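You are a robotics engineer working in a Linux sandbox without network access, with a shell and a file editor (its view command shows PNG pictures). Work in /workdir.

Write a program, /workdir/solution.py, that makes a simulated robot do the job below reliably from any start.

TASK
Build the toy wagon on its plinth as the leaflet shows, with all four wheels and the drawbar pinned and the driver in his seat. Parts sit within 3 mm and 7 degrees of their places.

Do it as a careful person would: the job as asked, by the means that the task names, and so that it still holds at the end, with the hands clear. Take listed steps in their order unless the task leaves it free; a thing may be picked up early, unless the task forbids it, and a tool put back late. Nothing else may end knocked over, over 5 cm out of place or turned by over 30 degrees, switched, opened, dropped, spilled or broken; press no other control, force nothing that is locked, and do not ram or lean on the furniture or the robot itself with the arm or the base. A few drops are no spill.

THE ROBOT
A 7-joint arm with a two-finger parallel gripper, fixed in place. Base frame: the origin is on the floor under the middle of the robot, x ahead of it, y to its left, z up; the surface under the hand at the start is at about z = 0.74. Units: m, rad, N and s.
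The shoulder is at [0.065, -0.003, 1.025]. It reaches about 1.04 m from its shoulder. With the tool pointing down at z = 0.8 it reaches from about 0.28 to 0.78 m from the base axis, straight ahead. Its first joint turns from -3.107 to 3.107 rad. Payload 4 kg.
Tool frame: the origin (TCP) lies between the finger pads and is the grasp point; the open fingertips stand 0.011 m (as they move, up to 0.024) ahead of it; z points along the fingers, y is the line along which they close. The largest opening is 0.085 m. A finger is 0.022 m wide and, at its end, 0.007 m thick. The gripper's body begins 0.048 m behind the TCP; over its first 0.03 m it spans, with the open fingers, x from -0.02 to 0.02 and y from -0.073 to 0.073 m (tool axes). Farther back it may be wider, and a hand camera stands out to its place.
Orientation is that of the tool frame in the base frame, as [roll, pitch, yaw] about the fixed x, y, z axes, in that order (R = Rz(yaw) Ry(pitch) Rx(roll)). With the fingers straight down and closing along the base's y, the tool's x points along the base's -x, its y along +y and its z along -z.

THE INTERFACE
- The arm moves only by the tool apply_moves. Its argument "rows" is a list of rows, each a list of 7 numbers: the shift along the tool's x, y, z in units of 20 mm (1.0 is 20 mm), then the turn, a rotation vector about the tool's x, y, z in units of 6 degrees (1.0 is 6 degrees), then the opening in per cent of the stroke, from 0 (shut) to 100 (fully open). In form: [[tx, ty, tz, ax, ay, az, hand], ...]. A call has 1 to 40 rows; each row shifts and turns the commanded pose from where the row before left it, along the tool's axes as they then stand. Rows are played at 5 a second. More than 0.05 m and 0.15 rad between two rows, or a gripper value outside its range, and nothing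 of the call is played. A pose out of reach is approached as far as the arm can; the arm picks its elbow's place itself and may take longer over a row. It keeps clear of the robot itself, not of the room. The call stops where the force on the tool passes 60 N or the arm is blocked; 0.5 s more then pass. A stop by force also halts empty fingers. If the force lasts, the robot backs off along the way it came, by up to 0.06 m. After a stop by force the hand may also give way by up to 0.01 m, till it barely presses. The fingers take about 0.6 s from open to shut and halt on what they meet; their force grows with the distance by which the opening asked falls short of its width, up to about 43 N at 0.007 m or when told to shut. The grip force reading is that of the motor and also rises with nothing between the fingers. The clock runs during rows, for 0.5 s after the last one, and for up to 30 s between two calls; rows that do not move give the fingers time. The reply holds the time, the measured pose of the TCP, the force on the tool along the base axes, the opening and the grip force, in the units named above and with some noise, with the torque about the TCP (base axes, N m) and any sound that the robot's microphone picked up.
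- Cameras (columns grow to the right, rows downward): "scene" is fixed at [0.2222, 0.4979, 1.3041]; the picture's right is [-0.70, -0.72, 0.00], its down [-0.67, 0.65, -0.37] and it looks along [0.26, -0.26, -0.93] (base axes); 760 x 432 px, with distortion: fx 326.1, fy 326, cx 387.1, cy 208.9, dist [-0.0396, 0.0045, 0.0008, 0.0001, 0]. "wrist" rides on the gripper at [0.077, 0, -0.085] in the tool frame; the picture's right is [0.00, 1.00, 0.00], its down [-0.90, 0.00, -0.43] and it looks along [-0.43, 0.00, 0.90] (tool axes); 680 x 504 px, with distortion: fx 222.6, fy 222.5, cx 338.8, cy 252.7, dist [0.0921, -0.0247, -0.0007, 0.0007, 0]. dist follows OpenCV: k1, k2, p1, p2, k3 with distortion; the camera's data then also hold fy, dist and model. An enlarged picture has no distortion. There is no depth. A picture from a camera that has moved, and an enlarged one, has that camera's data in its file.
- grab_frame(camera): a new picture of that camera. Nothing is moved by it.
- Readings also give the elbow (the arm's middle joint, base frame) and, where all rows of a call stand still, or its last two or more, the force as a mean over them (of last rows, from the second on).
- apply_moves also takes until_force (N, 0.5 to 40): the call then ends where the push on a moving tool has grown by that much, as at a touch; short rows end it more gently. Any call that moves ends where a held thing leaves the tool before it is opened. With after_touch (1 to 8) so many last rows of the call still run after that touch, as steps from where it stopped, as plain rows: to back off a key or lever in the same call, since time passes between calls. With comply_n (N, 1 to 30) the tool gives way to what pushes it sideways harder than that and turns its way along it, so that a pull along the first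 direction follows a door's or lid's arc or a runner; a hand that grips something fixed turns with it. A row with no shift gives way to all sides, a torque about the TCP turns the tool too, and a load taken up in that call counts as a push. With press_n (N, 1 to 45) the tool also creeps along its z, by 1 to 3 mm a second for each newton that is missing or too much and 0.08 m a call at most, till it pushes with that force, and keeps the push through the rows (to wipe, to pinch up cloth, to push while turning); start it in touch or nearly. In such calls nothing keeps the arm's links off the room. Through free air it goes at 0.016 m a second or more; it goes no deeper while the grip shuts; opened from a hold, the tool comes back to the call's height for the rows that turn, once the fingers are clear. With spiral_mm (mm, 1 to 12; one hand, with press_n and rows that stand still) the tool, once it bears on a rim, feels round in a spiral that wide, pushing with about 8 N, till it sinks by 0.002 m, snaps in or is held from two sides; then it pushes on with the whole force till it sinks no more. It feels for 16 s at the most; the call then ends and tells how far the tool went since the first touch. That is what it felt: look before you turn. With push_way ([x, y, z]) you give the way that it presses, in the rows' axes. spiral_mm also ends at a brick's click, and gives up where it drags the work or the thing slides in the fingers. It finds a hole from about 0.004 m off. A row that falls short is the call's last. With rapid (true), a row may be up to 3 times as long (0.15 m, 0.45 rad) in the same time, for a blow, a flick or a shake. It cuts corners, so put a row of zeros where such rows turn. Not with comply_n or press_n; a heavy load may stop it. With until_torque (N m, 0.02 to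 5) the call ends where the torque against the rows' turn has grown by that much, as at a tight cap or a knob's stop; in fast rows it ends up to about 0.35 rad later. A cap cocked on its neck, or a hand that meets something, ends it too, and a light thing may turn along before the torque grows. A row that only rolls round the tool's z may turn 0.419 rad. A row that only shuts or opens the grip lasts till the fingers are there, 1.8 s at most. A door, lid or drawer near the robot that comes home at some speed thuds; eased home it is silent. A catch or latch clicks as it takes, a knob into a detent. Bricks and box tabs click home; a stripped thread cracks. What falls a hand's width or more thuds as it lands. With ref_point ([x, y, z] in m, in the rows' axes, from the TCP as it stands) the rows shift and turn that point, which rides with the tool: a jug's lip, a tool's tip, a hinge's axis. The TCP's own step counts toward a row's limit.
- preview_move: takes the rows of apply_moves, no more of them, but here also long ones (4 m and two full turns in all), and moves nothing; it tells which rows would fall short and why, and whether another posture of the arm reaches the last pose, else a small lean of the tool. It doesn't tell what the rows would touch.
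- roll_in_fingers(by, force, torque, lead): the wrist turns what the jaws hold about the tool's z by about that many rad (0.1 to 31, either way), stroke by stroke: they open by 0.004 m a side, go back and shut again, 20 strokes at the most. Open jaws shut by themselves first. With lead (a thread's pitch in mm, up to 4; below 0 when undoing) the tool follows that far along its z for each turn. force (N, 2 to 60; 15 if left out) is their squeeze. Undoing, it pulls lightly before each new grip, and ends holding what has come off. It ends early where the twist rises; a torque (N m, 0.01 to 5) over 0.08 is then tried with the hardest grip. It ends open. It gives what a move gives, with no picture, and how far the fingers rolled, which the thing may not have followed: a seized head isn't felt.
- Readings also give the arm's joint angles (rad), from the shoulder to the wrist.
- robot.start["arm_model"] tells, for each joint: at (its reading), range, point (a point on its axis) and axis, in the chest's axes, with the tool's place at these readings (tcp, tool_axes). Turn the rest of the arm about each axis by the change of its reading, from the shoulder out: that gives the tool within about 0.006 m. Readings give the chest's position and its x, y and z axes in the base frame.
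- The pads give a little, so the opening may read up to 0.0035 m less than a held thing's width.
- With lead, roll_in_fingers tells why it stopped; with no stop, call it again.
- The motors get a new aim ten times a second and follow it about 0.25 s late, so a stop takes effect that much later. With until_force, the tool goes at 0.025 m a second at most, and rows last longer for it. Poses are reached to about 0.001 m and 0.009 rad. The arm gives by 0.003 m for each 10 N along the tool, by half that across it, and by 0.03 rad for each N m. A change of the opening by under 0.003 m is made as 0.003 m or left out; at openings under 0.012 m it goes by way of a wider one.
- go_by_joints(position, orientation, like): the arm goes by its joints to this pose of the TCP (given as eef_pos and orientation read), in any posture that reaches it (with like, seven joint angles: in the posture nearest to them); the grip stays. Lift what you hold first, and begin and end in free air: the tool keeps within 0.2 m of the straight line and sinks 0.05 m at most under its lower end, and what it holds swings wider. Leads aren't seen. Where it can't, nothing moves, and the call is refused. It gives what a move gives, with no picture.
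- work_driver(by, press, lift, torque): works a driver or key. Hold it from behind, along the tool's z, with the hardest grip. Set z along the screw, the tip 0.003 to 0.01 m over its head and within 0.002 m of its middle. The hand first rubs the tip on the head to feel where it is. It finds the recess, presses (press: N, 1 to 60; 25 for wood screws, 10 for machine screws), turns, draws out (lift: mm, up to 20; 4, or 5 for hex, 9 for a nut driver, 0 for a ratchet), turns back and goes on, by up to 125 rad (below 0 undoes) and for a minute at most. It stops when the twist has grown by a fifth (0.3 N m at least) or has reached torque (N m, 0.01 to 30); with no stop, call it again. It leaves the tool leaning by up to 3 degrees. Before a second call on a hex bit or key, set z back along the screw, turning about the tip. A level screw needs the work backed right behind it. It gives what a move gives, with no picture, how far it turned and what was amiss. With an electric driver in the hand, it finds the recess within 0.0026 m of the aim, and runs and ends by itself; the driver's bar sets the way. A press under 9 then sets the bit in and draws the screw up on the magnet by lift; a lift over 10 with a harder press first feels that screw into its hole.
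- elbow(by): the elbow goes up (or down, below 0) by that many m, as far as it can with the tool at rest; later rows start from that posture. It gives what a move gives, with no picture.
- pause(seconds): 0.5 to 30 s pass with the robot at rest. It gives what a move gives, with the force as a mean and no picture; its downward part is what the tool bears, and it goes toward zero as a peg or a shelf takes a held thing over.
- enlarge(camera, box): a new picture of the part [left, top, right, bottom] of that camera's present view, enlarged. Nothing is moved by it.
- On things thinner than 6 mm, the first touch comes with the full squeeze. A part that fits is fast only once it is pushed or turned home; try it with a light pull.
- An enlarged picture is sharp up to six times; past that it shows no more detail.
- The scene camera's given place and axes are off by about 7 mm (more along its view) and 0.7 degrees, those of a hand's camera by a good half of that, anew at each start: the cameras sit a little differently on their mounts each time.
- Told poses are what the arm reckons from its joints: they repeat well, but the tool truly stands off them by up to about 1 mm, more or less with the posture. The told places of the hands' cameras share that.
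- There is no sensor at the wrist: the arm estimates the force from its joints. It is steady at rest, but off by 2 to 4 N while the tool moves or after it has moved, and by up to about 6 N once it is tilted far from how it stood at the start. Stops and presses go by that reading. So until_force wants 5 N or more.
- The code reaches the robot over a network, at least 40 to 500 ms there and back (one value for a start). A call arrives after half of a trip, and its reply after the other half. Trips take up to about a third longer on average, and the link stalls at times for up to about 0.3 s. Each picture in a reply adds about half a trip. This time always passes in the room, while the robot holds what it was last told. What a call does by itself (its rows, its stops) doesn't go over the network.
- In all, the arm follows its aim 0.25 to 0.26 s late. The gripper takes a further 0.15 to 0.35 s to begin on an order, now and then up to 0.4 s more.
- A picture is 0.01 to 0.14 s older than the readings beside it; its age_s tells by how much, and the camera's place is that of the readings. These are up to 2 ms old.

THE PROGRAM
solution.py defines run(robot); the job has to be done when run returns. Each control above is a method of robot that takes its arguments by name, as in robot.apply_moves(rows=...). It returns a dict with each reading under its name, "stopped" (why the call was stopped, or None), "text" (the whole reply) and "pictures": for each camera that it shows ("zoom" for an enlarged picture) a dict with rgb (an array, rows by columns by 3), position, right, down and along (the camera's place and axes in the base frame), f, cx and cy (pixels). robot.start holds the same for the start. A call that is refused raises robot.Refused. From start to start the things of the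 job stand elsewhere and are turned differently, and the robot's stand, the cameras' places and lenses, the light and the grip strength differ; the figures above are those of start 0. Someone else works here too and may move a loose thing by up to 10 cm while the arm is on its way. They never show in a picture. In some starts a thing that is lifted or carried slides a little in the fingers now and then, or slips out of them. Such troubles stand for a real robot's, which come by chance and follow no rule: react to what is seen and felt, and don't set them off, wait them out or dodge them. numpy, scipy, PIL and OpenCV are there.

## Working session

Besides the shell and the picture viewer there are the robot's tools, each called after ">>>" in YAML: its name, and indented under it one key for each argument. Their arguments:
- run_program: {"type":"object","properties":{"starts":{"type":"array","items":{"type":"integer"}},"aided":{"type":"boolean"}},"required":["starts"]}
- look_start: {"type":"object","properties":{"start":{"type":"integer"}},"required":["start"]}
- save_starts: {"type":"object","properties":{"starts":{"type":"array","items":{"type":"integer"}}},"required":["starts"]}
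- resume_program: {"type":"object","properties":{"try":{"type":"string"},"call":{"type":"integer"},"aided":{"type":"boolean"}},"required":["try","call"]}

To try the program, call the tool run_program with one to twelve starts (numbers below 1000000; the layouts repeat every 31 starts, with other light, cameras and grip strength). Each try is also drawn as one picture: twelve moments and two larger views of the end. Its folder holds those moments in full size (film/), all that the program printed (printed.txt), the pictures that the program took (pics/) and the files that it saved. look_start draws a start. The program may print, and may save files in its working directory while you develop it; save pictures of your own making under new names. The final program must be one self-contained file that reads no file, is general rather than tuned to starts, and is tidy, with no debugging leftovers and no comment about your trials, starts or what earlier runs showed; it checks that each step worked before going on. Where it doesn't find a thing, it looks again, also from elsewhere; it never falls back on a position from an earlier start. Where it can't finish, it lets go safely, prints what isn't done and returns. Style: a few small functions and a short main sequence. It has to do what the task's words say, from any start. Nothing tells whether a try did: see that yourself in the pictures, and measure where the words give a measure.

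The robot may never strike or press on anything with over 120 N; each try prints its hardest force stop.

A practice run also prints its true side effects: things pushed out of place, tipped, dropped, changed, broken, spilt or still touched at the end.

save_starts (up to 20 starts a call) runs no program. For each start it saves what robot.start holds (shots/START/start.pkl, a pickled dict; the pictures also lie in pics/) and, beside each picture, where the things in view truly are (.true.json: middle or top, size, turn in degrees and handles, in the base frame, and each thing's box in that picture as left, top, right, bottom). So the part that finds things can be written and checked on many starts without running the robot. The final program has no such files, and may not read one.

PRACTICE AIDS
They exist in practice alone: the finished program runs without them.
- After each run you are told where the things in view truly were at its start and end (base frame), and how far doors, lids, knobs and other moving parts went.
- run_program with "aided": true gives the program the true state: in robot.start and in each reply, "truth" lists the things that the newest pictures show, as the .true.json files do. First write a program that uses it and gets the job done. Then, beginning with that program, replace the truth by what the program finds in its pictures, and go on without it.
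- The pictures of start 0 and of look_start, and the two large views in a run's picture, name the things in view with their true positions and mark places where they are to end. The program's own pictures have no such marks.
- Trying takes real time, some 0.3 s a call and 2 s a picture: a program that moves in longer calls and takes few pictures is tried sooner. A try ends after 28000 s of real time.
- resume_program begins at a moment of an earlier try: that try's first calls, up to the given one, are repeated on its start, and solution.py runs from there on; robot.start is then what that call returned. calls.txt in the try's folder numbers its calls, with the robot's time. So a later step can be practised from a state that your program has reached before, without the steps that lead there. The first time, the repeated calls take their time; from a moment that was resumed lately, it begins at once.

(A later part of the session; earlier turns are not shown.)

```bash
cd /workdir && cat src/25_kit.py; cat src/dev_log.py src/dev_near.py src/dev_drop.py src/dev_x.py
```

```text
# ---------------------------------------------------------------- the kit

# The wagon's frame has its origin in the middle of the deck's top, x toward the tail and z up.
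BENCH_HEIGHT = 740.0
BOARD, BENCH, AXLE = -63.0, -75.0, -28.0
BOARD_X, BOARD_Y = (-230, 110), (-440, 440)
AXLE_ENDS = list(product((62, -62), (1, -1)))
HITCH_HOLE = (-88, 0)
SEAT_HOLES = [(-52, 18), (-52, -18)]
STAKE_HOLES = list(product((82, -8), (28, -28)))
DECK_HOLES = np.array([HITCH_HOLE, *SEAT_HOLES, *STAKE_HOLES], float)


def chassis_shape():
    shape = Shape(step=2.5).box((-100, 100), (-40, 40), (-16, 0), WOOD).box((-100, -74), (-20, 20), (-35, -16), WOOD)
    for (x, y), radius in zip(DECK_HOLES, (2.8, 4.3, 4.3, 5.3, 5.3, 5.3, 5.3)):
        shape.hole((x, y, 0), radius, WOOD)
    for x in (-62, 62):
        shape.box((x - 12, x + 12), (-48, 48), (-40, -16), WOOD)
    for x, side in AXLE_ENDS:
        shape.turned([(47, 6), (86.5, 6), (88, 4.5)], WOOD, frame((x, 0, AXLE), X * -side * np.pi / 2))
        out = ring(20)
        rim = out * 2.65 + np.outer(np.sqrt(36 - (2.65 * out[:, 0]) ** 2), Z) + (x, side * 77.5, AXLE)
        shape.add_edges(rim, unit(np.roll(rim, 1, axis=0) - np.roll(rim, -1, axis=0)), Z, -out, WOOD, RIM)
    return shape


def block_shape(half_x, half_y, height, holes=(), radius=0):
    shape = Shape(step=2.5).box((-half_x, half_x), (-half_y, half_y), (-height, 0))
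    for x, y in holes:
        shape.hole((x, y, 0), radius)
    return shape


class Kind:
    """A sort of part: its shape, the turns that leave it the same, the ways it can lie and the ways to grip it."""

    def __init__(self, name, count, colour, shape, ups, odd_ups=(), flips=(), is_round=False):
        self.name, self.count, self.colour, self.shape, self.is_round = name, count, colour, shape, is_round
        self.flips = np.array([frame(), *(frame(shape.middle, axis * np.pi) @ frame(-shape.middle) for axis in flips)])
        spins = [frame(turn=Z * angle * DEG) for angle in range(0, 360, 15 if is_round else 360)]
        self.same = np.array([flip @ spin for flip in self.flips for spin in spins])
        self.ups, self.steady = unit(np.array([*ups, *odd_ups], float)), len(ups)
        self.grips, self.widths, self.costs = np.zeros((0, 4, 4)), np.zeros(0), np.zeros(0)

    def grip(self, points, width, closing, toward, reach, leans, cost=0.0):
        """Adds grips about the points. The tool leans off toward by the leans (degrees, either way) about the
        closing line, and the foremost corner of the pads gets by reach beyond the point."""
        for point, lean, flip in product(points, sorted({*leans, *(-np.array(leans))}), (1, -1)):
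            sin, cos = abs(np.sin(lean * DEG)), np.cos(lean * DEG)
            tool = axes_frame(closing * flip, moved(frame(turn=closing * lean * DEG), toward), point)
            inset = min(PAD_HALF_WIDTH, reach / 2 / max(sin, 1e-6))
            aside = (PAD_HALF_WIDTH - inset) * np.sign(tool[:3, 0] @ toward)
            tool = tool @ frame((-aside, 0, (reach - inset * sin) / cos - fingertip(width)))
            self.grips = np.append(self.grips, [tool], axis=0)
            self.widths, self.costs = np.append(self.widths, width), np.append(self.costs, cost)
        return self

    def lying(self, up, yaw, at):
        """Its pose when it rests with that direction up and its middle over a point of a level surface."""
        pose = frame(turn=Z * yaw) @ frame(turn=turn_between(up, Z))
        middle = moved(pose, self.shape.middle)
        return shifted(pose, at - np.r_[middle[:2], moved(pose, self.shape.corners)[:, 2].min()])

    def aligned(self, target, pose):
        """Of the poses that are as good as the target, the one that is turned least from pose."""
        options = target @ self.flips
        if self.is_round:
            options = [frame(option[:3, 3], turn_between(pose[:3, 2], option[:3, 2])) @ shifted(pose, -pose[:3, 3])
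                       for option in options]
        return min(options, key=lambda option: angle_between(option, pose))


def pin_kind():
    shape = Shape(1.0).turned([(0, 1.3), (3, 2.5), (26, 2.5), (26, 4), (33, 4), (33, 6.5), (34, 7), (43.5, 7),
                               (45, 6.2), (46, 4.2)], BROWN)
    kind = Kind("linchpin", 5, BROWN, shape, [X], [Z, -Z, (1, 0, 0.145), (1, 0, -0.4), (1, 0, -1)], is_round=True)
    kind.grip([(-6.5, 0, 38.5)], 14, Y, -Z, 4.0, (0,), 0.5)
    kind.grip([(-7.3, 0, 39)], 14, Y, -Z, 5.0, (15,), 4)
    kind.grip([(0, 0, 38.5)], 14, Y, -X, 5.5, (0, 15, 30, 38, 45, 52, 60))
    kind.grip([(0, 0, 32), (0, 0, 45)], 14, Y, -X, 5.5, (0,), 1)
    kind.grip([(0, 0, 38.5)], 14, Y, -Z, 5.5, (0, 16, 24))
    kind.grip([(0, 0, 43)], 14, Y, -Z, 4.5, (16, 32, 50), 7)
    kind.grip([(0, 0, 38.5)], 14, Y, -X, 3.5, (0, 20, 32, 45), 6)
    kind.grip([(0, 0, 49)], 14, Y, -X, 3.5, (0,), 6)
    kind.grip([(0, 0, 19.5)], 8, Y, -X, 4.0, (0, 8), 4)
    kind.grip([(0, 0, 12.5)], 5, Y, -X, 4.5, (0, 8, 20, 45), 4)
    kind.grip([(0, 0, 2)], 5, Y, -X, 4.5, (0,), 7)
    kind.grip([(0, 0, 12.5), (0, 0, 4)], 5, Y, -X, 3.0, (0, 8, 20, 32), 11)
    kind.grip([(0, y, 23) for y in (-7, 0, 7)], 46, Z, -X, 3.5, (0,), 12)
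    kind.grip([(0, 0, 6)], 5, Y, -X, 2.2, (20, 32, 45, 58), 15)
    return kind.grip([(0, 0, 12)], 5, Y, Z, 8.0, (0, 20), 4)


def wheel_kind():
    shape = Shape(2.0).turned([(-12, 10), (-11, 11), (-6, 11), (-6, 27.5), (-4.5, 29), (4.5, 29), (6, 27.5), (6, 11),
                               (11, 11), (12, 10)], RED)
    kind = Kind("wheel", 4, RED, shape, [Z], [X, (0.33, 0, 0.94)], [X], is_round=True)
    kind.grip([(0, 0, 0)], 58, Y, -X, 12.0, (0, 8, 16))
    kind.grip([(0, 0, 0)], 58, Y, -Z, 9.0, (0, 20, 35, 45, 55), 1)
    kind.grip([(0, 0, 12)], 22, Y, -Z, 5.0, (0, 12), 16)
    return kind.grip([(29, 0, 0)], 12, Z, -X, 12.0, (0,), 20)


def stake_kind():
    shape = Shape().turned([(0, 3.5), (1.5, 5), (12, 5), (12, 7.5), (18, 7.5), (19.5, 6.3), (24, 7.5), (44, 7.5),
                            (48.5, 6.3), (50, 7.5), (56, 7.5), (56, 5), (66.5, 5), (68, 3.5)], WOOD)
    kind = Kind("stake", 4, WOOD, shape, [X], flips=[X], is_round=True)
    kind.grip([(0, 0, 46)], 15, Y, -Z, 12.0, (0, 10, 20, 30))
    kind.grip([(0, 0, 36)], 15, Y, -X, 6.0, (0, 20, 35, 45, 55), 1)
    kind.grip([(0, 0, 50)], 15, Y, -X, 5.0, (0, 10, 20, 35, 45, 55), 3)
    kind.grip([(0, 0, z) for z in (34, 38, 43)], 15, Y, -X, 3.5, (0, 10, 20), 10)
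    kind.grip([(0, 0, 59)], 15, Y, -X, 4.5, (0,), 4)
    kind.grip([(0, y, 34) for y in (-8, -5, 5, 8)], 68, Z, -X, 3.5, (0,), 5)
    kind.grip([(0, y, 34) for y in (-10, -7, 7, 10)], 68, Z, -X, 0.5, (0,), 12)
    kind.grip([(0, 0, 56)], 15, Y, -Z, 5.0, (0, 20, 40), 5)
    kind.grip([(0, 0, 70)], 10, Y, -X, 4.5, (0, 10), 6)
    kind.grip([(0, 0, 73)], 10, Y, -X, 3.0, (0, 10), 12)
    kind.grip([(0, 0, 65)], 10, Y, -X, 4.0, (22, 35, 50), 9)
    return kind.grip([(0, 0, 66)], 10, Y, -Z, 5.0, (0, 20, 40), 9)


def driver_kind():
    shape = Shape().turned([(0, 8.5), (1.5, 10), (27, 10), (30, 8), (32, 5.5)], YELLOW)
    shape.turned([(32, 5.5), (33.5, 7.6), (36, 9), (40, 9), (44, 7.5)], WOOD)
    shape.turned([(44, 12), (46, 12), (46, 8), (52, 7.1), (53, 6)], GREY)
    kind = Kind("driver", 1, YELLOW, shape, [Z, (1, 0, 0.047)], is_round=True)
    kind.grip([(0, 0, 45)], 24, Y, -Z, 9.0, (0, 10, 20, 30), 1)
    kind.grip([(0, 0, 20)], 20, Y, -X, 7.0, (0, 20, 35, 45, 55))
    kind.grip([(0, 0, 8)], 20, Y, -X, 5.0, (0, 20, 35, 45), 5)
    kind.grip([(0, y, 26.5) for y in (-7, 0, 7)], 53, Z, -X, 5.0, (0,), 6)
    return kind.grip([(0, 0, 45), (0, 0, 50)], 24, Y, -X, 7.0, (0, 20, 35, 45), 6)


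def rail_kind():
    shape = Shape(2.5).box((-61, 61), (-10, 10), (-5.1, 5.1), BLUE)
    for x, side in product((-45, 45), (1, -1)):
        shape.hole((x, 0, 5.1 * side), 5.5, BLUE, Z * side)
    kind = Kind("side rail", 2, BLUE, shape, [Z], [Y], [X, Y, Z])
    for x, cost in ((0, 0), (22, 1.5), (48, 5)):
        kind.grip([(x, 0, 0)], 20, Y, -Z, 4.0, (0, 10, 20, 30, 40), cost)
    kind.grip([(64, 0, 0)], 20, Y, -Z, 4.0, (0,), 12)
    kind.grip([(x, 10, 0) for x in (0, 30, 52, 62)], 10.2, Z, -Y, 7.0, (0,), 12)
    kind.grip([(64, 10, 0)], 10.2, Z, -Y, 4.5, (0, 20), 16)
    return kind.grip([(61, 10, 0)], 10.2, Z, unit(-X - Y), 11.0, (0, 22, 45), 12)


def drawbar_kind():
    shape = Shape(2.0).box((-80, 10.6), (-8, 8), (-5, 5), BLUE).box((10.6, 14), (-6.9, 6.9), (-3.6, 3.6), BLUE)
    shape.box((-92, -80), (-21.5, 21.5), (-5, 5), BLUE).box((-90, -82), (-24, 24), (-3.3, 3.3), BLUE).joined()
    shape.hole(Z * 5, 3.3, BLUE).hole(Z * -5, 3.3, BLUE, -Z)
    kind = Kind("drawbar", 1, BLUE, shape, [Z], flips=[X])
    kind.grip([(-50, 0, 0)], 16, Y, -Z, 3.5, (0, 10, 20, 30, 40))
    kind.grip([(-86, 0, 0)], 48, Y, -Z, 3.5, (0, 15, 30), 4)
    return kind.grip([(-5, 0, 0)], 16, Y, -Z, 3.5, (0, 15, 30, 40), 4)


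def seat_kind():
    shape = Shape().box((-15, 15), (-28, 28), (0, 18), BLUE).box((11.5, 15), (-28, 28), (18, 32), BLUE)
    shape.joined().hole((-1, 0, 18), 10.6, BLUE)
    for y in (-18, 18):
        shape.turned([(-10, 2.8), (-8.8, 4), (0, 4)], WOOD, frame(Y * y))
    kind = Kind("seat", 1, BLUE, shape, [-X, X, (-0.63, 0, 0.77), (0.63, 0, 0.77), (0.47, 0, -0.88)], [Z, Y, -Y])
    kind.grip([(0, 0, 9)], 56, Y, -Z, 6.5, (0, 10, 20, 30, 40))
    kind.grip([(0, y, 9) for y in (-16, 0, 16)], 30, X, -Z, 4.0, (0, 15, 30), 2)
    kind.grip([(0, y, 10) for y in (-19, 19)], 30, X, -Z, 5.0, (38, 45, 52), 4)
    for x, z, _ in ring(20):
        kind.grip([(0, 0, 11 - 2 * z)], 56, Y, np.array([x, 0, z]), 3.5, (0,), 2)
    return kind


CHASSIS = chassis_shape()
PIN, WHEEL, STAKE, DRIVER = pin_kind(), wheel_kind(), stake_kind(), driver_kind()
RAIL, DRAWBAR, SEAT = rail_kind(), drawbar_kind(), seat_kind()
KINDS = (WHEEL, STAKE, RAIL, DRAWBAR, SEAT, DRIVER, PIN)


class Part(Thing):
    def __init__(self, kind, pose):
        super().__init__(kind.shape, pose)
        self.kind, self.score, self.is_close = kind, 1.0, False

    @property
    def centre(self):
        """About where its centre of mass is."""
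        poses, halves, _ = zip(*self.shape.solids)
        return moved(self.pose, np.average(np.array(poses)[:, :3, 3], axis=0, weights=np.prod(halves, axis=1)))

    @property
    def half_axis(self):
        """From its middle to an end of its longest extent."""
        extents = np.ptp(self.shape.corners, axis=0)
        return self.pose[:3, extents.argmax()] * extents.max() / 2


class Slot:
    """Where a part sits in a host. out is the shift that just frees it; it may be let go by drop short of its seat.
    Into a tight slot, a part has to be twisted."""

    def __init__(self, kind, host, local, out, drop=0.0, is_tight=False):
        self.kind, self.host, self.local, self.drop, self.is_tight = kind, host, local, drop, is_tight
        self.way, self.depth = unit(out), norm(out)

    @property
    def pose(self):
        return self.host.pose @ self.local

    def offset(self, part):
        """How far a part is out along the slot, how far aside of it, and by how much it is turned."""
        seated = self.kind.aligned(self.pose, part.pose)
        shift = (part.pose @ inv(seated) @ self.pose - self.pose)[:3, 3]
        return shift @ self.way, norm(np.cross(shift, self.way)), angle_between(seated, part.pose)

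    def holds(self, part):
        kind = self.kind
        if part.kind is not kind or norm((part.pose @ kind.flips - self.pose)[:, :3, 3]).min() > self.depth + 4:
            return False
        out, aside, turn = self.offset(part)
        return -5 < out < self.depth and aside < 4 and turn < (28 if kind is STAKE else 15) * DEG
import pickle, time, builtins, traceback
_run = run
RESUME = None      # (run folder, call)
DROPS = {}
NEAR = {}
EXPERIMENT = None  # function of the builder
MAX_CALLS, MAX_TIME, MAX_SETBACKS = 1100, 5400, 7
S = dict(n=0, b=None, last=None, truth=[], setbacks=0)
class Watchdog(BaseException): pass
def truth_of(word, near=None):
    o = inv(S['b'].arm.origin)
    T = [(t['name'][:12], moved(o, 1000 * np.array(t['centre'])).round(1), t.get('tilt')) for t in S['truth'] if word in t['name']]
    return T if near is None else min(T, key=lambda t: norm(t[1] - near), default=None)
def restore(robot, folder, call):
    d = pickle.load(open(f'/workdir/runs/{folder}/states.pkl', 'rb'))
    st = [s for s in d['states'] if s['n'] <= call][-1]
    later = [s for s in d['states'] if s['n'] == call + 1]
    st = later[0] if later else st
    class Old: start = d['start']
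    S['start'] = d['start']
    arm = Arm(Old); arm.robot = robot; arm.rebase(st['origin']); arm.mount_error = st['err']; arm.white = st['white']
    B = Builder(arm); b = B.bench
    b.parts = [Part(KINDS[k], p) for k, p in st['parts']]
    for f, p in zip(b.fixtures, st['fix']): f.pose = p
    if st['held']:
        k, B.grasp, B.width = st['held']; B.held = Part(KINDS[k], arm.tool @ B.grasp)
    arm.note(robot.pause(seconds=0.5)); arm.asked = 0 if st['held'] else arm.opening
    return B
def run(robot):
    log = open('log.txt', 'w'); states = []; t0 = time.time(); brief = []
    S['n'] = first = RESUME[1] if RESUME else 0; S['start'] = dict(robot.start)
    def pr(*a):
        line = ' '.join(str(x) for x in a)
        log.write(f"{S['n']:4d} {line}\n"); log.flush()
        if not line.startswith((' ', 'STEP')): brief.append(f"{S['n']}:{line}")
        S['setbacks'] += line.startswith('Setback')
        if S['setbacks'] > MAX_SETBACKS: S['setbacks'] = -99; raise Watchdog('setbacks')
    globals()['print'] = pr
    np.set_printoptions(suppress=True, precision=2, linewidth=200)
    class Spy:
        def __getattr__(self, k):
            f = getattr(robot, k)
            if k in ('start', 'Refused'): return f
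            def call(**kw):
                if S['n'] - first > MAX_CALLS or time.time() - t0 > MAX_TIME: raise Watchdog('calls or time')
                if S.get('drop') and k == 'apply_moves' and len(kw['rows']) > 4:
                    S['drop'] = False; rows = [list(x) for x in kw['rows'][:rng.integers(4, 15)]]
                    for x in rows[-3:]: x[6] = min(100, (S['b'].width + 12) / 0.85)
                    f(rows=rows); S['n'] += 1; kw = dict(rows=[[0] * 7]); pr('DROP', S['b'].held.kind.name)
                    r = dict(f(**kw), stopped='stopped at a made drop')
                else: r = f(**kw)
                S['n'] += 1; S['last'] = r
                if r.get('truth'): S['truth'] = r['truth']
                if r.get('stopped'): pr('      stopped:', str(r['stopped'])[11:60])
                if S['b']:
                    b = S['b']; a = b.arm
                    states.append(dict(n=S['n'], call=k, origin=a.origin, mount=a.mount, err=a.mount_error, white=a.white, opening=a.opening, joints=a.joints,
                        parts=[(KINDS.index(p.kind), p.pose) for p in b.bench.parts], fix=[f.pose for f in b.bench.fixtures],
                        held=b.held and (KINDS.index(b.held.kind), b.grasp, b.width), truth=r.get('truth'),
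                        pos=np.array(r['pictures']['zoom']['position']) if k == 'enlarge' else None))
                return r
            return call
    rng = np.random.default_rng(int(robot.start['pictures']['wrist']['rgb'].sum()) if not RESUME else 1)
    lift = Builder.lift
    def spy_lift(self, out):
        lift(self, out); S['drop'] = rng.random() < DROPS.get(self.held.kind.name, 0)
    Builder.lift = spy_lift
    put_in = Builder.put_in
    def spy_put_in(self, slot, tool):
        if slot in self.bench.places and rng.random() < NEAR.get(slot.kind.name, 0) and S.setdefault('near', []).count(slot) < 1:
            S['near'].append(slot)
            for _ in range(200):
                p = shifted(tool, slot.way * (slot.depth + 7) + np.r_[rng.normal(size=2) * (20, 28), rng.uniform(0, 25)]) @ frame(turn=rng.normal(size=3) * 0.1)
                if clearance(np.vstack([self.balls(), hand_balls(self.width + 14)]), p, self.bench.others() + self.bench.floors)[0] > 4 and self.arm.strain(p) < 15:
                    self.travel(p); name = self.held.kind.name; self.arm.set_fingers(self.width + 12); self.held = None
                    self.arm.move(shifted(self.arm.tool, 30 * Z), 8)
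                    raise Setback('MADE ' + name)
        put_in(self, slot, tool)
    Builder.put_in = spy_put_in
    init = Builder.__init__
    def spy_init(self, *a):
        init(self, *a); S['b'] = self
    Builder.__init__ = spy_init
    try:
        if RESUME: (EXPERIMENT or build)(restore(Spy(), *RESUME))
        else: _run(Spy())
    except Watchdog as w:
        pr('WATCHDOG', w)
    except Exception:
        pr('CRASH', traceback.format_exc()[-700:])
    pickle.dump(dict(states=states, start=S['start']), open('states.pkl', 'wb'))
    builtins.print(' | '.join(brief)[-1500:], f"| {S['n'] - first} calls {time.time()-t0:.0f}s cpu {time.process_time():.0f}s")
NEAR = {'linchpin': 0.35, 'wheel': 0.15, 'stake': 0.5, 'side rail': 0.5, 'drawbar': 0.1, 'seat': 0.4, 'driver': 0.4}
MAX_CALLS, MAX_TIME, MAX_SETBACKS = 1900, 9500, 16
DROPS = {'linchpin': 0.07, 'wheel': 0.1, 'stake': 0.2, 'side rail': 0.3, 'drawbar': 0.25, 'seat': 0.35, 'driver': 0.4}
MAX_CALLS, MAX_TIME, MAX_SETBACKS = 1500, 7500, 14
RESUME=('041_start0',640)
MAX_CALLS=400; MAX_TIME=2500
```

```bash
cd /workdir && cat src/60_plan.py
```

```text
# ---------------------------------------------------------------- choosing grips

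BACK = 50.0  # how far along its own axis the open hand stands off a part before and after a grip
TRANSFER = 9.0  # what it costs to take a part up once more, against the costs of awkward poses and narrow gaps
COMPASS = moved(frame(turn=Z * -7.5 * DEG), ring(24))
LEANS = [0 * Z] + [way * angle * DEG for angle in (10, 22, 35, 50) for way in COMPASS[::2]]
POINTINGS = np.array([frame(turn=lean) @ upright(spin * DEG) for lean in LEANS for spin in range(0, 360, 30)])


class Station:
    """A pose where a part is taken or left, with the tool's pose and its cost for every grip and symmetric turn."""

    def __init__(self, arm, kind, pose, out, slot=None, part=None, cost=0.0):
        if kind.is_round:
            level = pose[2, :3] if abs(pose[2, 2]) < 0.97 else pose[0, :3]
            pose = pose @ frame(turn=Z * heading(level))
        self.kind, self.pose, self.out, self.slot, self.part, self.is_checked = kind, pose, out, slot, part, False
        self.tools = pose @ kind.same[:, None] @ kind.grips
        passed = self.tools, shifted(self.tools, out + 45 * Z), shifted(self.tools @ frame(Z * -BACK), 25 * Z)
        self.costs = cost + np.mean([arm.strain(tools) for tools in passed], axis=0)
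        if slot and slot.is_tight:
            self.costs[:, 1::2] = self.costs[:, kind.grips[:, 2, 2] > -np.cos(15.5 * DEG)] = np.inf

    def check(self, bench, mover):
        """Adds the cost of coming near things. Loose parts that are in the way at a slot can be cleared first."""
        things = bench.others(self.part or mover)
        loose = [thing for thing in things if self.slot and not self.part and bench.is_loose(thing)]
        things, is_tight = [thing for thing in things if thing not in loose], self.slot and self.slot.is_tight
        play = 0 if is_tight else LEAST_PLAY if self.part else PLAY
        for width, shift in product(np.unique(self.kind.widths), (0 * Z, self.out, self.out + 20 * Z)):
            chosen = (self.kind.widths == width) & np.isfinite(self.costs)
            balls, tools = hand_balls(width + play), shifted(self.tools[chosen], shift)
            gaps = clearance(balls, tools, things, 5)
            gaps[clearance(balls, tools, bench.floors[1:], 1) < (0.3 if self.part else 0.7)] = 0
            crowded = clearance(balls, tools, loose, 3) < 3
            self.costs[chosen] += np.where(gaps > 0.5, (5 - gaps) ** 2 / 5 + TRANSFER * crowded, np.inf)
        if is_tight:
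            self.costs = np.mean([np.roll(self.costs, twist, axis=0) for twist in (-1, 0, 1)], axis=0)
        self.is_checked = True

    def best_grip(self, bench):
        """The least cost of taking the part here, and the grip that has it."""
        if not self.is_checked:
            self.check(bench, None)
        costs = self.grip_costs() + self.kind.costs
        return costs.min(), costs.argmin()

    def grip_costs(self):
        return self.costs.min(axis=0) + (not self.is_checked)

    def tool(self, grip):
        return self.tools[self.costs[:, grip].argmin(), grip]


def ways_out(bench, part):
    """The shifts after which a loose part can be lifted: straight up, else the shortest slide in each direction."""
    things = bench.others(part)
    least = min(2, clearance(part.shape.balls, part.pose, things)[0] - 0.5)

    def is_free(slide):
        path = [slide * share + 2 * Z for share in (0.25, 0.5, 0.75)] + [slide + rise * Z for rise in range(2, 80, 6)]
        return clearance(part.shape.balls, [shifted(part.pose, step) for step in path], things, 3).min() >= least

    if is_free(0 * X):
        return [2 * Z]
    ways = [*COMPASS[::2], *np.maximum(np.outer((1, -1), unit(part.half_axis)), (-1, -1, 0))]
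    return [slide + 2 * Z for way in ways for slide in islice(filter(is_free, np.outer(range(10, 110, 10), way)), 1)]


def free_spots(bench, mover, count=3):
    """Points of the board, off the wagon's sides and front, with most room around them."""
    points = np.array([(x, y, BOARD + 5) for x in range(-180, 70, 10) for y in range(-390, 400, 10) if abs(y) > 80])
    room = np.min([thing.distance(points) for thing in bench.others(mover)], axis=0)
    room = np.minimum(room, norm(np.maximum(np.abs(points[:, :2]) - (100, 135), 0)))
    room = np.minimum(room, np.minimum(points[:, 0] - BOARD_X[0], BOARD_X[1] - points[:, 0]) + 10)
    room -= np.abs(points[:, 1]) / 25
    for _ in range(count):
        best = points[room.argmax()]
        room[norm(points - best) < 150] = -np.inf
        yield best - 5 * Z


def source(arm, bench, part):
    """The station where a part is now, with its best way out. One that is boxed in costs much."""
    slot = bench.slot_of(part)
    outs = [slot.way * (slot.depth + 4 - slot.offset(part)[0])] if slot else sorted(ways_out(bench, part), key=norm)
    stations = [Station(arm, part.kind, part.pose, out, slot, part, 30 * (not outs)) for out in outs[:5] or [2 * Z]]
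    if len(stations) > 1:
        stations.sort(key=lambda station: station.best_grip(bench)[0] + norm(station.out) / 5)
    return stations[0]


def goal(arm, slot):
    return Station(arm, slot.kind, shifted(slot.pose, slot.way * slot.drop), slot.way * (slot.depth + 4), slot)


def spots(arm, bench, kind, mover):
    """Stations on the free board, where a part stays clear of everything and of the edges."""
    for spot, up, yaw in product(free_spots(bench, mover), kind.ups[:kind.steady], range(0, 360, 30)):
        laid = Part(kind, kind.lying(up, yaw * DEG, spot))
        is_on_board = bench.floors[1].distance(laid.corners * (1, 1, 0) + BENCH * Z).max() < 0
        if (yaw == 0 or up[0] or not kind.is_round) and is_on_board:
            gap = clearance(laid.shape.balls, laid.pose, bench.others(mover), 20)[0]
            if gap > 6 and not any(blocks(laid, slot) for slot in bench.open_places()):
                yield Station(arm, kind, laid.pose, 2 * Z, cost=(20 - gap) / 4)


def blocks(part, slot):
    """Whether a loose part lies in the way of what goes into the slot."""
    if norm(part.middle - slot.pose[:3, 3]) > 220:
        return False
    path = [shifted(slot.pose, slot.way * out) for out in np.linspace(0, slot.depth + 12, 8)]
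    return clearance(slot.kind.shape.balls, path, [part], 4).min() < 4


def is_hemmed_in(arm, bench, part, slot):
    """Whether a loose part would be hard to grip beside what goes into the slot, and can still be got away."""
    seated = Part(slot.kind, slot.pose)
    if clearance(part.shape.balls, part.pose, [seated], 45)[0] >= 45:
        return False
    bench.parts.append(seated)
    cost, _ = source(arm, bench, part).best_grip(bench)
    bench.parts.remove(seated)
    return cost > 10 and bool(plan_aside(arm, bench, part) or next(shoves(arm, bench, part), None))


def next_transfer(bench, sources, stops, goals):
    """The first transfer of the cheapest way from a source to a goal: where from, by which grip and where to.
    Each stop pairs a station where the part can be left with that where it is taken up again."""
    mover = sources[0].part if len(sources) == 1 else None
    extra = sources[0].kind.costs + TRANSFER
    puts, takes = goals + [stop[0] for stop in stops], [stop[1] for stop in stops] + sources
    ways = norm(np.array([[(put.pose - take.pose)[:3, 3] for put in puts] for take in takes])) / 150
    while True:
        put_costs, take_costs = (np.array([station.grip_costs() for station in group]) for group in (puts, takes))
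        remaining = np.full(len(takes), np.inf)
        for _ in range(5):
            onward = put_costs + np.r_[np.zeros(len(goals)), remaining[:len(stops)]][:, None]
            totals = (take_costs + extra)[:, None] + ways[..., None] + onward
            remaining = totals.min(axis=(1, 2))
        take, route = len(stops) + remaining[len(stops):].argmin(), []
        if not np.isfinite(remaining[take]):
            return None
        while take >= 0 and len(route) < 5:
            put, grip = np.unravel_index(totals[take].argmin(), onward.shape)
            route.append((takes[take], grip, puts[put]))
            take = put - len(goals)
        unchecked = {station for transfer in route for station in transfer[::2] if not station.is_checked}
        if not unchecked:
            if DEBUG: print('  route', round(remaining[len(stops):].min(), 1), [(a.pose[:3, 3].round().tolist(), int(g), b.pose[:3, 3].round().tolist()) for a, g, b in route])
            return route[0]
        for station in unchecked:
            station.check(bench, mover)


def plan_for(arm, bench, parts, slot):
    """The next transfer that brings one of the parts nearer to the slot, or None."""
    sources = [source(arm, bench, part) for part in parts]
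    stops = [(station, station) for station in spots(arm, bench, slot.kind, parts[0] if len(parts) == 1 else None)]
    stops += [(goal(arm, holder), Station(arm, slot.kind, holder.pose, holder.way * holder.depth, holder))
              for holder in bench.holders if holder.kind is slot.kind and not bench.part_in(holder)]
    return next_transfer(bench, sources, stops, [goal(arm, slot)])


def plan_aside(arm, bench, part):
    """The transfer that takes a part out of the way, or None."""
    goals = list(spots(arm, bench, part.kind, part))
    goals += [goal(arm, holder) for holder in bench.holders if holder.kind is part.kind and not bench.part_in(holder)]
    return next_transfer(bench, [source(arm, bench, part)], [], goals) if goals else None


def plan_release(arm, bench, part, hand):
    """The tool's pose that has a held part, however it hangs, as low on a free spot as it gets."""
    options = []
    for spot, spin, lean in product(free_spots(bench, None), range(0, 360, 30), range(-45, 46, 15)):
        tool = upright(spin * DEG) @ frame(turn=Y * lean * DEG)
        laid = Thing(part.shape, tool @ inv(arm.tool) @ part.pose)
        foot = min(laid.corners[:, 2].min(), lowest(hand, tool) - 1)
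        tool = shifted(tool, spot - np.r_[laid.middle[:2], foot])
        cost = arm.strain(shifted(tool, 60 * Z)) + (laid.middle[2] - foot) / 2 - clearance(hand, tool, bench.others())
        options.append((cost[0], tool))
    return min(options, key=lambda option: option[0])[1]


def helpful_shifts(arm, bench, part, floor, ways):
    """The shifts along the level ways that bring a loose part to where it is easier to grip, the best first."""
    things = bench.others(part) + [bench.floors[1]] * (floor is bench.floors[2])
    lengths, options = np.arange(0, 95, 5), []
    for way in ways:
        poses = [shifted(part.pose, length * way) for length in lengths]
        gaps = clearance(part.shape.balls, poses, things, 30)
        under = (part.centre + np.outer(lengths, way)) * (1, 1, 0) + floor.middle[2] * Z
        margins = -floor.distance(under)
        count = np.minimum.accumulate((gaps > min(gaps[0] - 1, 3)) & (margins > min(margins[0] - 1, 25))).sum()
        costs = np.maximum(norm((under - arm.shoulder)[:, :2]) - 620, 0) / 6 + lengths / 10 - (gaps + margins) / 4
        stations = [Station(arm, part.kind, pose, 2 * Z, part=part) for pose in poses[:count:2]]
        costs = costs[:count:2] + [min(station.best_grip(bench)[0], 40) for station in stations]
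        if costs.min() < costs[0] - 1:
            options.append((costs.min(), lengths[2 * costs.argmin()] * way))
    return [shift for _, shift in sorted(options, key=lambda option: option[0])]


def tips_on(point, tools, facing=Z):
    """The tools, shifted so that the shut fingertips touch a surface that faces that way at a point."""
    corners = (CORNERS * (PAD_HALF_WIDTH, 7, 0) + Z * fingertip(0)) @ np.swapaxes(tools[..., :3, :3], -1, -2)
    heights = corners @ facing[:, None]
    foremost = np.mean(corners, axis=-2, where=heights < heights.min(axis=-2, keepdims=True) + 0.5)
    return shifted(tools, point - foremost - tools[..., :3, 3])


def tips_at(arm, things, point, way, facing=Z):
    """The poses in which the shut fingertips get to a point, those first that stand easily and square to the way."""
    tools = tips_on(point, POINTINGS, facing)
    costs = arm.strain(shifted(tools, 60 * Z)) + 4 * np.abs(way @ tools[:, :3, :2]).min(axis=1)
    tools = tools[np.argsort(costs)[:np.sum(costs < 12)]]
    return tools[clearance(hand_balls(0), tools, things, 2) > 1]


def rolls(arm, things, part, shifts):
    """Strokes that roll a lying or leaning round part under the fingertips; it goes half as far as they do."""
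    solids = sorted(part.shape.solids, key=lambda solid: -solid[1].prod())
    radius, facing = solids[0][1][0], unit(Z - part.pose[2, 2] * part.pose[:3, 2])
    tops = [(part.pose @ pose)[:3, 3] + radius * facing for pose, half, _ in solids if half[0] == radius]
    tops.sort(key=lambda top: top[2] > part.middle[2])
    for shift in shifts:
        way = unit(shift)
        for top, lead, lean, flip in product(tops, (8, 2, -3), (0, 15, -15, 30, -30, 45, -45), (0, np.pi)):
            tool = frame(turn=way * lean * DEG) @ upright(heading(way) + flip)
            yield tips_on(top - lead * way, tool, facing), way * 2 * min(lead + 8, norm(shift)), -3.5 * facing
        for top, lead in product(tops, (2, -1)):
            for start in tips_at(arm, things, top - lead * way, way, facing):
                yield start, way * 14, -3.5 * facing


def topples(bench, part):
    """Strokes that tip a rail over from its edge, or the seat from its end."""
    height = np.ptp(part.corners[:, 2])
    for side, along, spin, lean in product((-1, 1), (0, 0.25, -0.25), range(0, 360, 90), (0, 25, -25)):
        way, aside = side * part.pose[:3, 2], along * np.ptp(part.shape.corners[:, 0]) * part.pose[:3, 0]
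        back = 16 - ((part.corners - part.middle) @ way).min()
        if clearance(part.shape.balls, shifted(part.pose, height * way), bench.others(part))[0] > 0:
            start = part.middle + aside + height / 4 * Z - back * way
            tool = frame(turn=way * lean * DEG) @ upright(heading(way) + spin * DEG)
            yield tips_on(start, tool), (back + height / 2 - 8) * way, 0 * Z


def swings(things, part):
    """Points near a long part's ends, with the shifts by which they are free to swing about the other end: first
    those that tip it over or lead into the open, away from the board's rear edge, then those that stand it up."""
    options, balls, foot = [], part.shape.balls, part.corners[:, 2].min()
    walls = [thing for thing in things if thing.corners[:, 2].max() > foot + 4]
    for share, way in product((0.4, -0.4, 0.75, -0.75, 0.95, -0.95), COMPASS[::2]):
        point, pivot = part.middle + share * part.half_axis, part.middle - np.sign(share) * part.half_axis
        turns = [turn_between(unit(point - pivot), unit(point + step * way - pivot)) for step in range(0, 21, 5)]
        poses = np.array([frame(pivot, turn) @ shifted(part.pose, -pivot) for turn in turns])
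        rises = np.maximum(foot - lowest(balls, poses), 0)
        gaps = clearance(balls, shifted(poses, np.outer(rises, Z)), things)
        before, after = np.min([wall.distance([point, point + 25 * way]) for wall in walls], axis=0)
        merit = after - before - 5 * way[0] + 20 * (point[2] > pivot[2] + 20)
        is_useful = (after > before + 2 and merit > 5) or rises[-1] > 4
        if is_useful and gaps.min() > min(gaps[0], 2) - 2.5 and abs(way @ unit(part.half_axis)) < 0.8:
            options.append((merit, point - 2 * Z * (point[2] > foot + 4), 22 * way))
    return [option[1:] for option in sorted(options, key=lambda option: -option[0])]


def pushes(arm, things, part, aims):
    """Strokes that push a part; each aim is a point for the fingertips and a shift."""
    for aside, (point, shift) in product((0, 6, -6), aims):
        way = unit(shift)
        track = point - np.outer(range(70, -1, -1), way)
        behind = track[np.maximum(part.distance(track), 2).argmin()]
        for tool in tips_at(arm, things, behind + aside * np.cross(Z, way), way):
            backs = np.array([shifted(tool, -way * back) for back in range(46, -16, -2)])
            is_near = clearance(hand_balls(0), backs, [part], 3) < 3
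            if is_near.argmax():
                yield backs[is_near.argmax() - 1], shift + 4 * way, 0 * Z


def standoffs(tools):
    """The poses by which the shut hand comes to a stroke and leaves it, from the stroke outward."""
    return np.array([shifted(tools @ frame(Z * -back), rise * Z)
                     for back, rise in ((0, 0), (0, 4), (12, 4), (28, 4), (BACK, 4), (BACK, 30))])


def strokes(arm, bench, part, things):
    """The strokes that may bring a part into the open: where the shut fingers start, their way and their press.
    A part that can roll is not pushed sideways, for it may jam and shoot off."""
    floor = min(bench.floors, key=lambda floor: abs(floor.pose[2, 3] - part.corners[:, 2].min()))
    feet = [np.r_[part.centre[:2], height] for height in (floor.pose[2, 3] + 2.5, part.corners[:, 2].max() - 6)]
    turns, side = swings(things, part), unit(np.cross(Z, part.pose[:3, 2]))
    if not part.kind.is_round:
        yield from topples(bench, part) if abs(part.pose[2, 1]) > 0.9 else ()
        yield from pushes(arm, things, part, [*product(feet, helpful_shifts(arm, bench, part, floor, COMPASS)), *turns])
        return
    if abs(part.pose[2, 2]) < 0.5:
        yield from rolls(arm, things, part, helpful_shifts(arm, bench, part, floor, (side, -side)))
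        along = helpful_shifts(arm, bench, part, floor, np.cross((side, -side), Z))
        yield from pushes(arm, things, part, product(feet, along))
    else:
        yield from pushes(arm, things, part, turns)
    yield from rolls(arm, things, part, [side * (side @ shift) for _, shift in turns if abs(side @ shift) > 15][:1])


def shoves(arm, bench, part):
    """The strokes at a part for which there is room, then those that can go part of their way."""
    balls, things, cut_short = hand_balls(0), bench.others(part) + bench.floors[1:], []
    for start, stroke, press in strokes(arm, bench, part, things):
        path = standoffs(np.array([shifted(start, stroke * share) for share in np.linspace(0, 1, 9)]))
        if clearance(balls, path[:, 0], things, 2).min() > 1 and clearance(balls, path[1:, 0], [part], 2).min() > 1.5:
            is_free = (clearance(balls, path, things, 2).reshape(len(path), -1) > 1) & (arm.strain(path) < 12)
            count = np.minimum.accumulate(is_free.all(axis=0)).sum()
            if count > 1 and clearance(balls, path[0, :count - 1], [part]).min() < norm(press) - 2:
                if count == 9:
                    yield start, stroke, press
                else:
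                    cut_short.append((start, stroke * (count - 1) / 8, press))
    yield from sorted((plan for plan in cut_short if norm(plan[1]) > 14), key=lambda plan: -norm(plan[1]))
```

```bash
cd /workdir && cat tmp/dbg.py tmp/q5.py tmp/q6.py tmp/ed.py tmp/lg.sh tmp/t9.py; ls runs | tail -15
```

```text
import sys,json,glob,time,pickle; sys.path.insert(0,'/workdir'); sys.path.insert(0,'/workdir/tmp')
from lib import *
import lib
from mont import mont
np.set_printoptions(precision=2,suppress=True,linewidth=170)
def loadpic(f):
    c=json.load(open(f.replace('.png','.json'))); c['rgb']=cv2.imread(f)[...,::-1].copy()
    for k in('position','right','down','along'): c[k]=np.array(c[k])
    return c
def overlay(view,things,others=(),gain=1.3,sc=1,im=None):
    if im is None: im=cv2.resize(np.clip(view.rgb[...,::-1]*gain,0,255).astype(np.uint8),None,fx=sc,fy=sc,interpolation=cv2.INTER_CUBIC)
    for t in things:
        p,o,g,f,gr=match_edges(t,view,[x for x in others if x is not t],0.6)
        for q,gg,ff,r in zip(view.pixels(p),g,f,gr):
            cv2.circle(im,tuple(np.round(((q+0.5)*sc-0.5)*8).astype(int)),8,(0,255,0) if ff and abs(gg)<0.3+0.8*r else (255,0,255),-1,cv2.LINE_AA,3)
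    return im
def survey(s):
    d=pickle.load(open(f'/workdir/data/survey/{s}.pkl','rb'))
    V=[View(dict(rgb=v['rgb'],f=v['f'],cx=v['centre'][0],cy=v['centre'][1]),v['camera'],Thing(finger_shape(85),v['tool']),d['white']) for v in d['views']]
    T=[]
    for v in d['views']:
        tr=v['truth']; tr=tr['things'] if isinstance(tr,dict) else tr
        for t in tr:
            c=moved(inv(d['W']),1000*np.array(t['centre']))
            if not any(n==t['name'] and norm(c-q)<9 for n,q,_ in T): T.append((t['name'],c,t))
    return d,V,T
class Rec:
    def __init__(s,run):
        s.dir='/workdir/runs/'+run; d=pickle.load(open(s.dir+'/states.pkl','rb')); s.start=d['start']; d['states']=[x for x in d['states'] if x['pos'] is not None]; s.S={x['n']:x for x in d['states']}
        F=sorted(glob.glob(s.dir+'/pics/*_zoom.png'),key=lambda f:int(f.split('/')[-1].split('_')[0]))
        k=next(i for i,f in enumerate(F) if np.allclose(json.load(open(f[:-3]+'json'))['position'],d['states'][0]['pos'],atol=1e-6))
        s.F=dict(zip(s.S,F[k:]))
    def get(s,n):
        st=s.S[n]; arm=Arm(s); arm.rebase(st['origin']); arm.mount_error=st['err']; arm.white=st['white']; arm.opening=st['opening']; arm.joints=st['joints']
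        v=arm.view_of(loadpic(s.F[n])); B=Builder(arm); b=B.bench
        b.parts=[Part(KINDS[k],p) for k,p in st['parts']]
        for f,p in zip(b.fixtures,st['fix']): f.pose=p
        if st['held']:
            k,B.grasp,B.width=st['held']; B.held=Part(KINDS[k],arm.tool@B.grasp)
        return v,B
    def raw(s,n): return cv2.imread(s.F[n])
    def truth(s,n):
        st=s.S[n]; return [(t['name'],moved(inv(st['origin']),1000*np.array(t['centre'])).round(1),t['tilt'],round(t['yaw']-heading(st['origin'][:3,0])/DEG)) for t in st['truth'] or []]
def after(run,n):
    R=Rec(run); v,B=R.get(n); st=[s for s in pickle.load(open(R.dir+'/states.pkl','rb'))['states'] if s['n']==n+1][0]
    B.bench.parts=[Part(KINDS[k],p) for k,p in st['parts']]
    for f,p in zip(B.bench.fixtures,st['fix']): f.pose=p
    return B
from dbg import *
# q5.py run from to word : pictures and the true loose things
run,a,b,word=sys.argv[1:5]; R=Rec(run); out=[]; last=None
for n in R.S:
    if int(a)<=n<=int(b):
        v,B=R.get(n); out.append(f'{n}:{v.at_height(v.size/2,-30)[:2].round().astype(int).tolist()}'.replace(' ',''))
        T=[(t[1].round().tolist(),round(t[2]),t[3]) for t in R.truth(n) if word in t[0] and not any(norm(t[1]-Part(s.kind,s.pose).middle)<3 for s in B.bench.places+B.bench.holders)]
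        if T and T!=last: out.append(str(T)); last=T
print(run,' '.join(out))
from dbg import *
# q6.py run word from to : changes of the true place
run,word,a,b=sys.argv[1:5]; d=pickle.load(open(f'/workdir/runs/{run}/states.pkl','rb')); seen=[]
for st in d['states']:
    if int(a)<=st['n']<=int(b):
        for t in st['truth'] or []:
            c=moved(inv(st['origin']),1000*np.array(t['centre']))
            if word in t['name'] and not any(norm(c-q)<(float(sys.argv[5]) if len(sys.argv)>5 else 0.7) for q in seen):
                seen.append(c); print(st['n'],c.round(1),round(t['tilt'],1),round(t['yaw']-heading(st['origin'][:3,0])/DEG,1),end=' | ')
print()
def sub(f,a,b,n=1):
    f='/workdir/src/'+f; import glob; f=glob.glob(f+'*')[0]
    s=open(f).read(); assert a in s,(f,a); open(f,'w').write(s.replace(a,b,n))
def cut(f,a,b,new):
    f='/workdir/src/'+f; import glob; f=glob.glob(f+'*')[0]
    s=open(f).read(); i=s.index(a); j=s.index(b,i+1) if b else len(s); open(f,'w').write(s[:i]+new+s[j:])
#!/bin/bash
# lg.sh run from to : log lines without survey noise
awk -v a=${2:-0} -v b=${3:-9999} '$1>=a && $1<=b' /workdir/runs/$1/log.txt | awk '{c[$1]++; L[NR]=$0; N[NR]=$1} END{for(i=1;i<=NR;i++) if(c[N[i]]<20 || L[i] !~ /host|examine|blob/) print L[i]}' | grep -v -E "${4:-zzzz}" | sed -E 's/ +/ /g; s/\.0\b//g; s/\[ /[/g; s/the force on the tool.*/force/' | cut -c1-170
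from dbg import *
# t9.py run:n,n,.. : discover on recorded views
lib.DEBUG=False
tg=lib.tumbled_guesses
def spy(k,e,m):
    t=time.time(); r=tg(k,e,m); spy.last=r; spy.all.append((k.name,m.round(),round(time.time()-t,1),r)); return r
lib.tumbled_guesses=spy
ims=[]
for a in sys.argv[1:]:
    run,ns=a.split(':'); ns=list(map(int,ns.split(','))); run=run if '_' in run else '036_start'+run; R=Rec(run); V=[R.get(n)[0] for n in ns]; B=after(run,ns[-1]); b=B.bench
    spy.all=[]; known=list(b.parts); t=time.time(); miss=[k.name for k in b.missing()]; D=b.discover(V)
    new=[p for p in b.parts if p not in known]
    print(a,miss,'%.0fs'%(time.time()-t),'new',[(p.kind.name,p.middle.round(),p.pose[2,:3].round(2),round(p.score,2)) for p in new],'doubts',[(p.middle.round(),round(p.score,2)) for p in D[:3]])
    for k,m,t,r in spy.all: print('    ',k,m,t,[round(float(p.score),2) for p in r])
    v=min(V,key=lambda v:norm(v.eye-(new+D+known)[0].middle)); ims.append(overlay(v,new+D[:1],b.others(),gain=150/np.percentile(v.rgb,70)))
mont(ims,min(len(ims),3),'/workdir/tmp/a.png',0.7)
043_start3112
043_start3113
043_start3116
043_start3127
043_start3130
044_start3104
044_start6202
044_start6205
044_start6208
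044_start6213
044_start6216
044_start6217
044_start6219
044_start6223
044_start6230
```

```bash
cd /workdir/tmp && export OMP_NUM_THREADS=1 && python3 q5.py 044_start6219 940 1060 stake; python3 q5.py 044_start6205 1170 1300 stake; ./lg.sh 044_start6219 950 1010 'host|examine|track' | head -40
```

```text
044_start6219 945:[-25,26] [([-175.0, 88.0, -56.0], 90, -152)] 947:[-158,83] 949:[-158,97] 951:[-204,138] 962:[-39,-316] [([-20.0, -16.0, 34.0], 0, -132)] 964:[-38,-104] 966:[-39,106] 968:[-38,313] 971:[134,-173] 973:[114,-184] 975:[-7,-20] 977:[-24,-29] 979:[-43,0] 981:[-44,-1] 984:[-13,-32] 986:[-31,-1] 988:[11,-356] 990:[13,-118] 992:[11,118] 995:[12,355] 998:[144,-97] 1000:[119,-111] 1002:[-32,-27] 1004:[-15,-17] 1006:[-116,-5] 1009:[-116,10] 1012:[-13,64] 1015:[1,73] 1017:[8,-48] 1019:[-7,-47] 1021:[94,50] 1023:[105,50] 1025:[106,-51] 1027:[95,-51] 1029:[46,303] 1031:[56,322] 1033:[-84,307] 1035:[-94,289] 1037:[-107,-298] 1040:[-92,-298] 1042:[-39,-315] 1044:[-38,-105] 1046:[-38,105] 1049:[-38,316] 1052:[131,-175] 1054:[113,-185] 1056:[-9,-21] 1058:[-23,-29] 1060:[-43,4]
044_start6205 1170:[-55,14] [([-8.0, -38.0, 34.0], 0, -12)] 1172:[-54,-13] 1174:[2,-18] 1176:[-20,-31] 1178:[-31,314] 1180:[-30,103] 1182:[-31,-107] 1184:[-31,-317] 1186:[117,-168] 1188:[107,-151] 1190:[-9,-37] 1192:[0,-52] 1194:[-55,16] 1196:[-54,-14] 1198:[-55,-14] 1200:[-56,16] 1202:[2,-40] 1204:[-19,-26] 1206:[-30,-316] 1208:[-30,-106] 1210:[-30,103] 1212:[-32,313] 1214:[-56,15] 1216:[-54,-13] 1218:[4,-22] 1220:[-21,-37] 1222:[-8,-16] 1224:[7,-7] 1226:[20,-354] 1228:[19,-120] 1230:[20,117] 1233:[20,354] 1236:[126,-95] 1238:[107,-107] 1240:[19,-355] 1243:[20,-120] 1246:[19,118] 1249:[21,355] 1252:[126,-95] 1254:[107,-106] 1256:[3,-37] 1258:[-11,-46] 1260:[-117,7] 1264:[-116,-8] 1267:[-7,47] 1269:[7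,47] 1271:[7,-72] 1273:[-7,-73] [([29.0, -39.0, 8.0], 90, -91)] 1275:[105,54] 1277:[113,39] 1279:[113,-39] 1281:[105,-54] 1283:[57,319] 1285:[46,336] 1287:[-94,321] 1289:[-84,304] 1291:[-96,-278] 1293:[-105,-294]
 955 shut 14.8 of 15 [0.4 0. -0.5] [-0.8 0.2 -0.4]
 959 Setback: MADE stake
 968 wood [116. -166.8 -59.6] [0.13 -0.97 -0.21] 0.58
 973 wood [122.5 -160.2 -62.8] [-0.08 -0.97 0.22] 0.24
 977 blob stake [37.3 -27.7 6.6] [1. -0.01 -0.07] 0.02
 977 wood [-25.1 -16. 12.3] [0.97 -0.16 0.19] 0.28
 981 STEP 13 stake
 981 route 9.5 [([-19, -16, 68], 7, [-8, -28, -12])]
 986 blob stake [-6.5 -18.1 7.3] [1. -0. 0.] 0.09
 986 blob stake [39.4 -34.6 10.4] [0.99 -0.01 -0.11] 0.05
 986 wood [-40.2 -4.9 7.5] [0.81 -0.59 0. ] 0.25
 986 STEP 13 stake
 995 wood [122.6 -91.3 -67.5] [-0.02 -1. 0. ] 0.51
1000 wood [130.1 -144.4 -47.5] [0.34 -0.59 0.73] 0.25
1004 wood [-28.5 -17.9 18.7] [0.85 -0.23 0.48] 0.22
```

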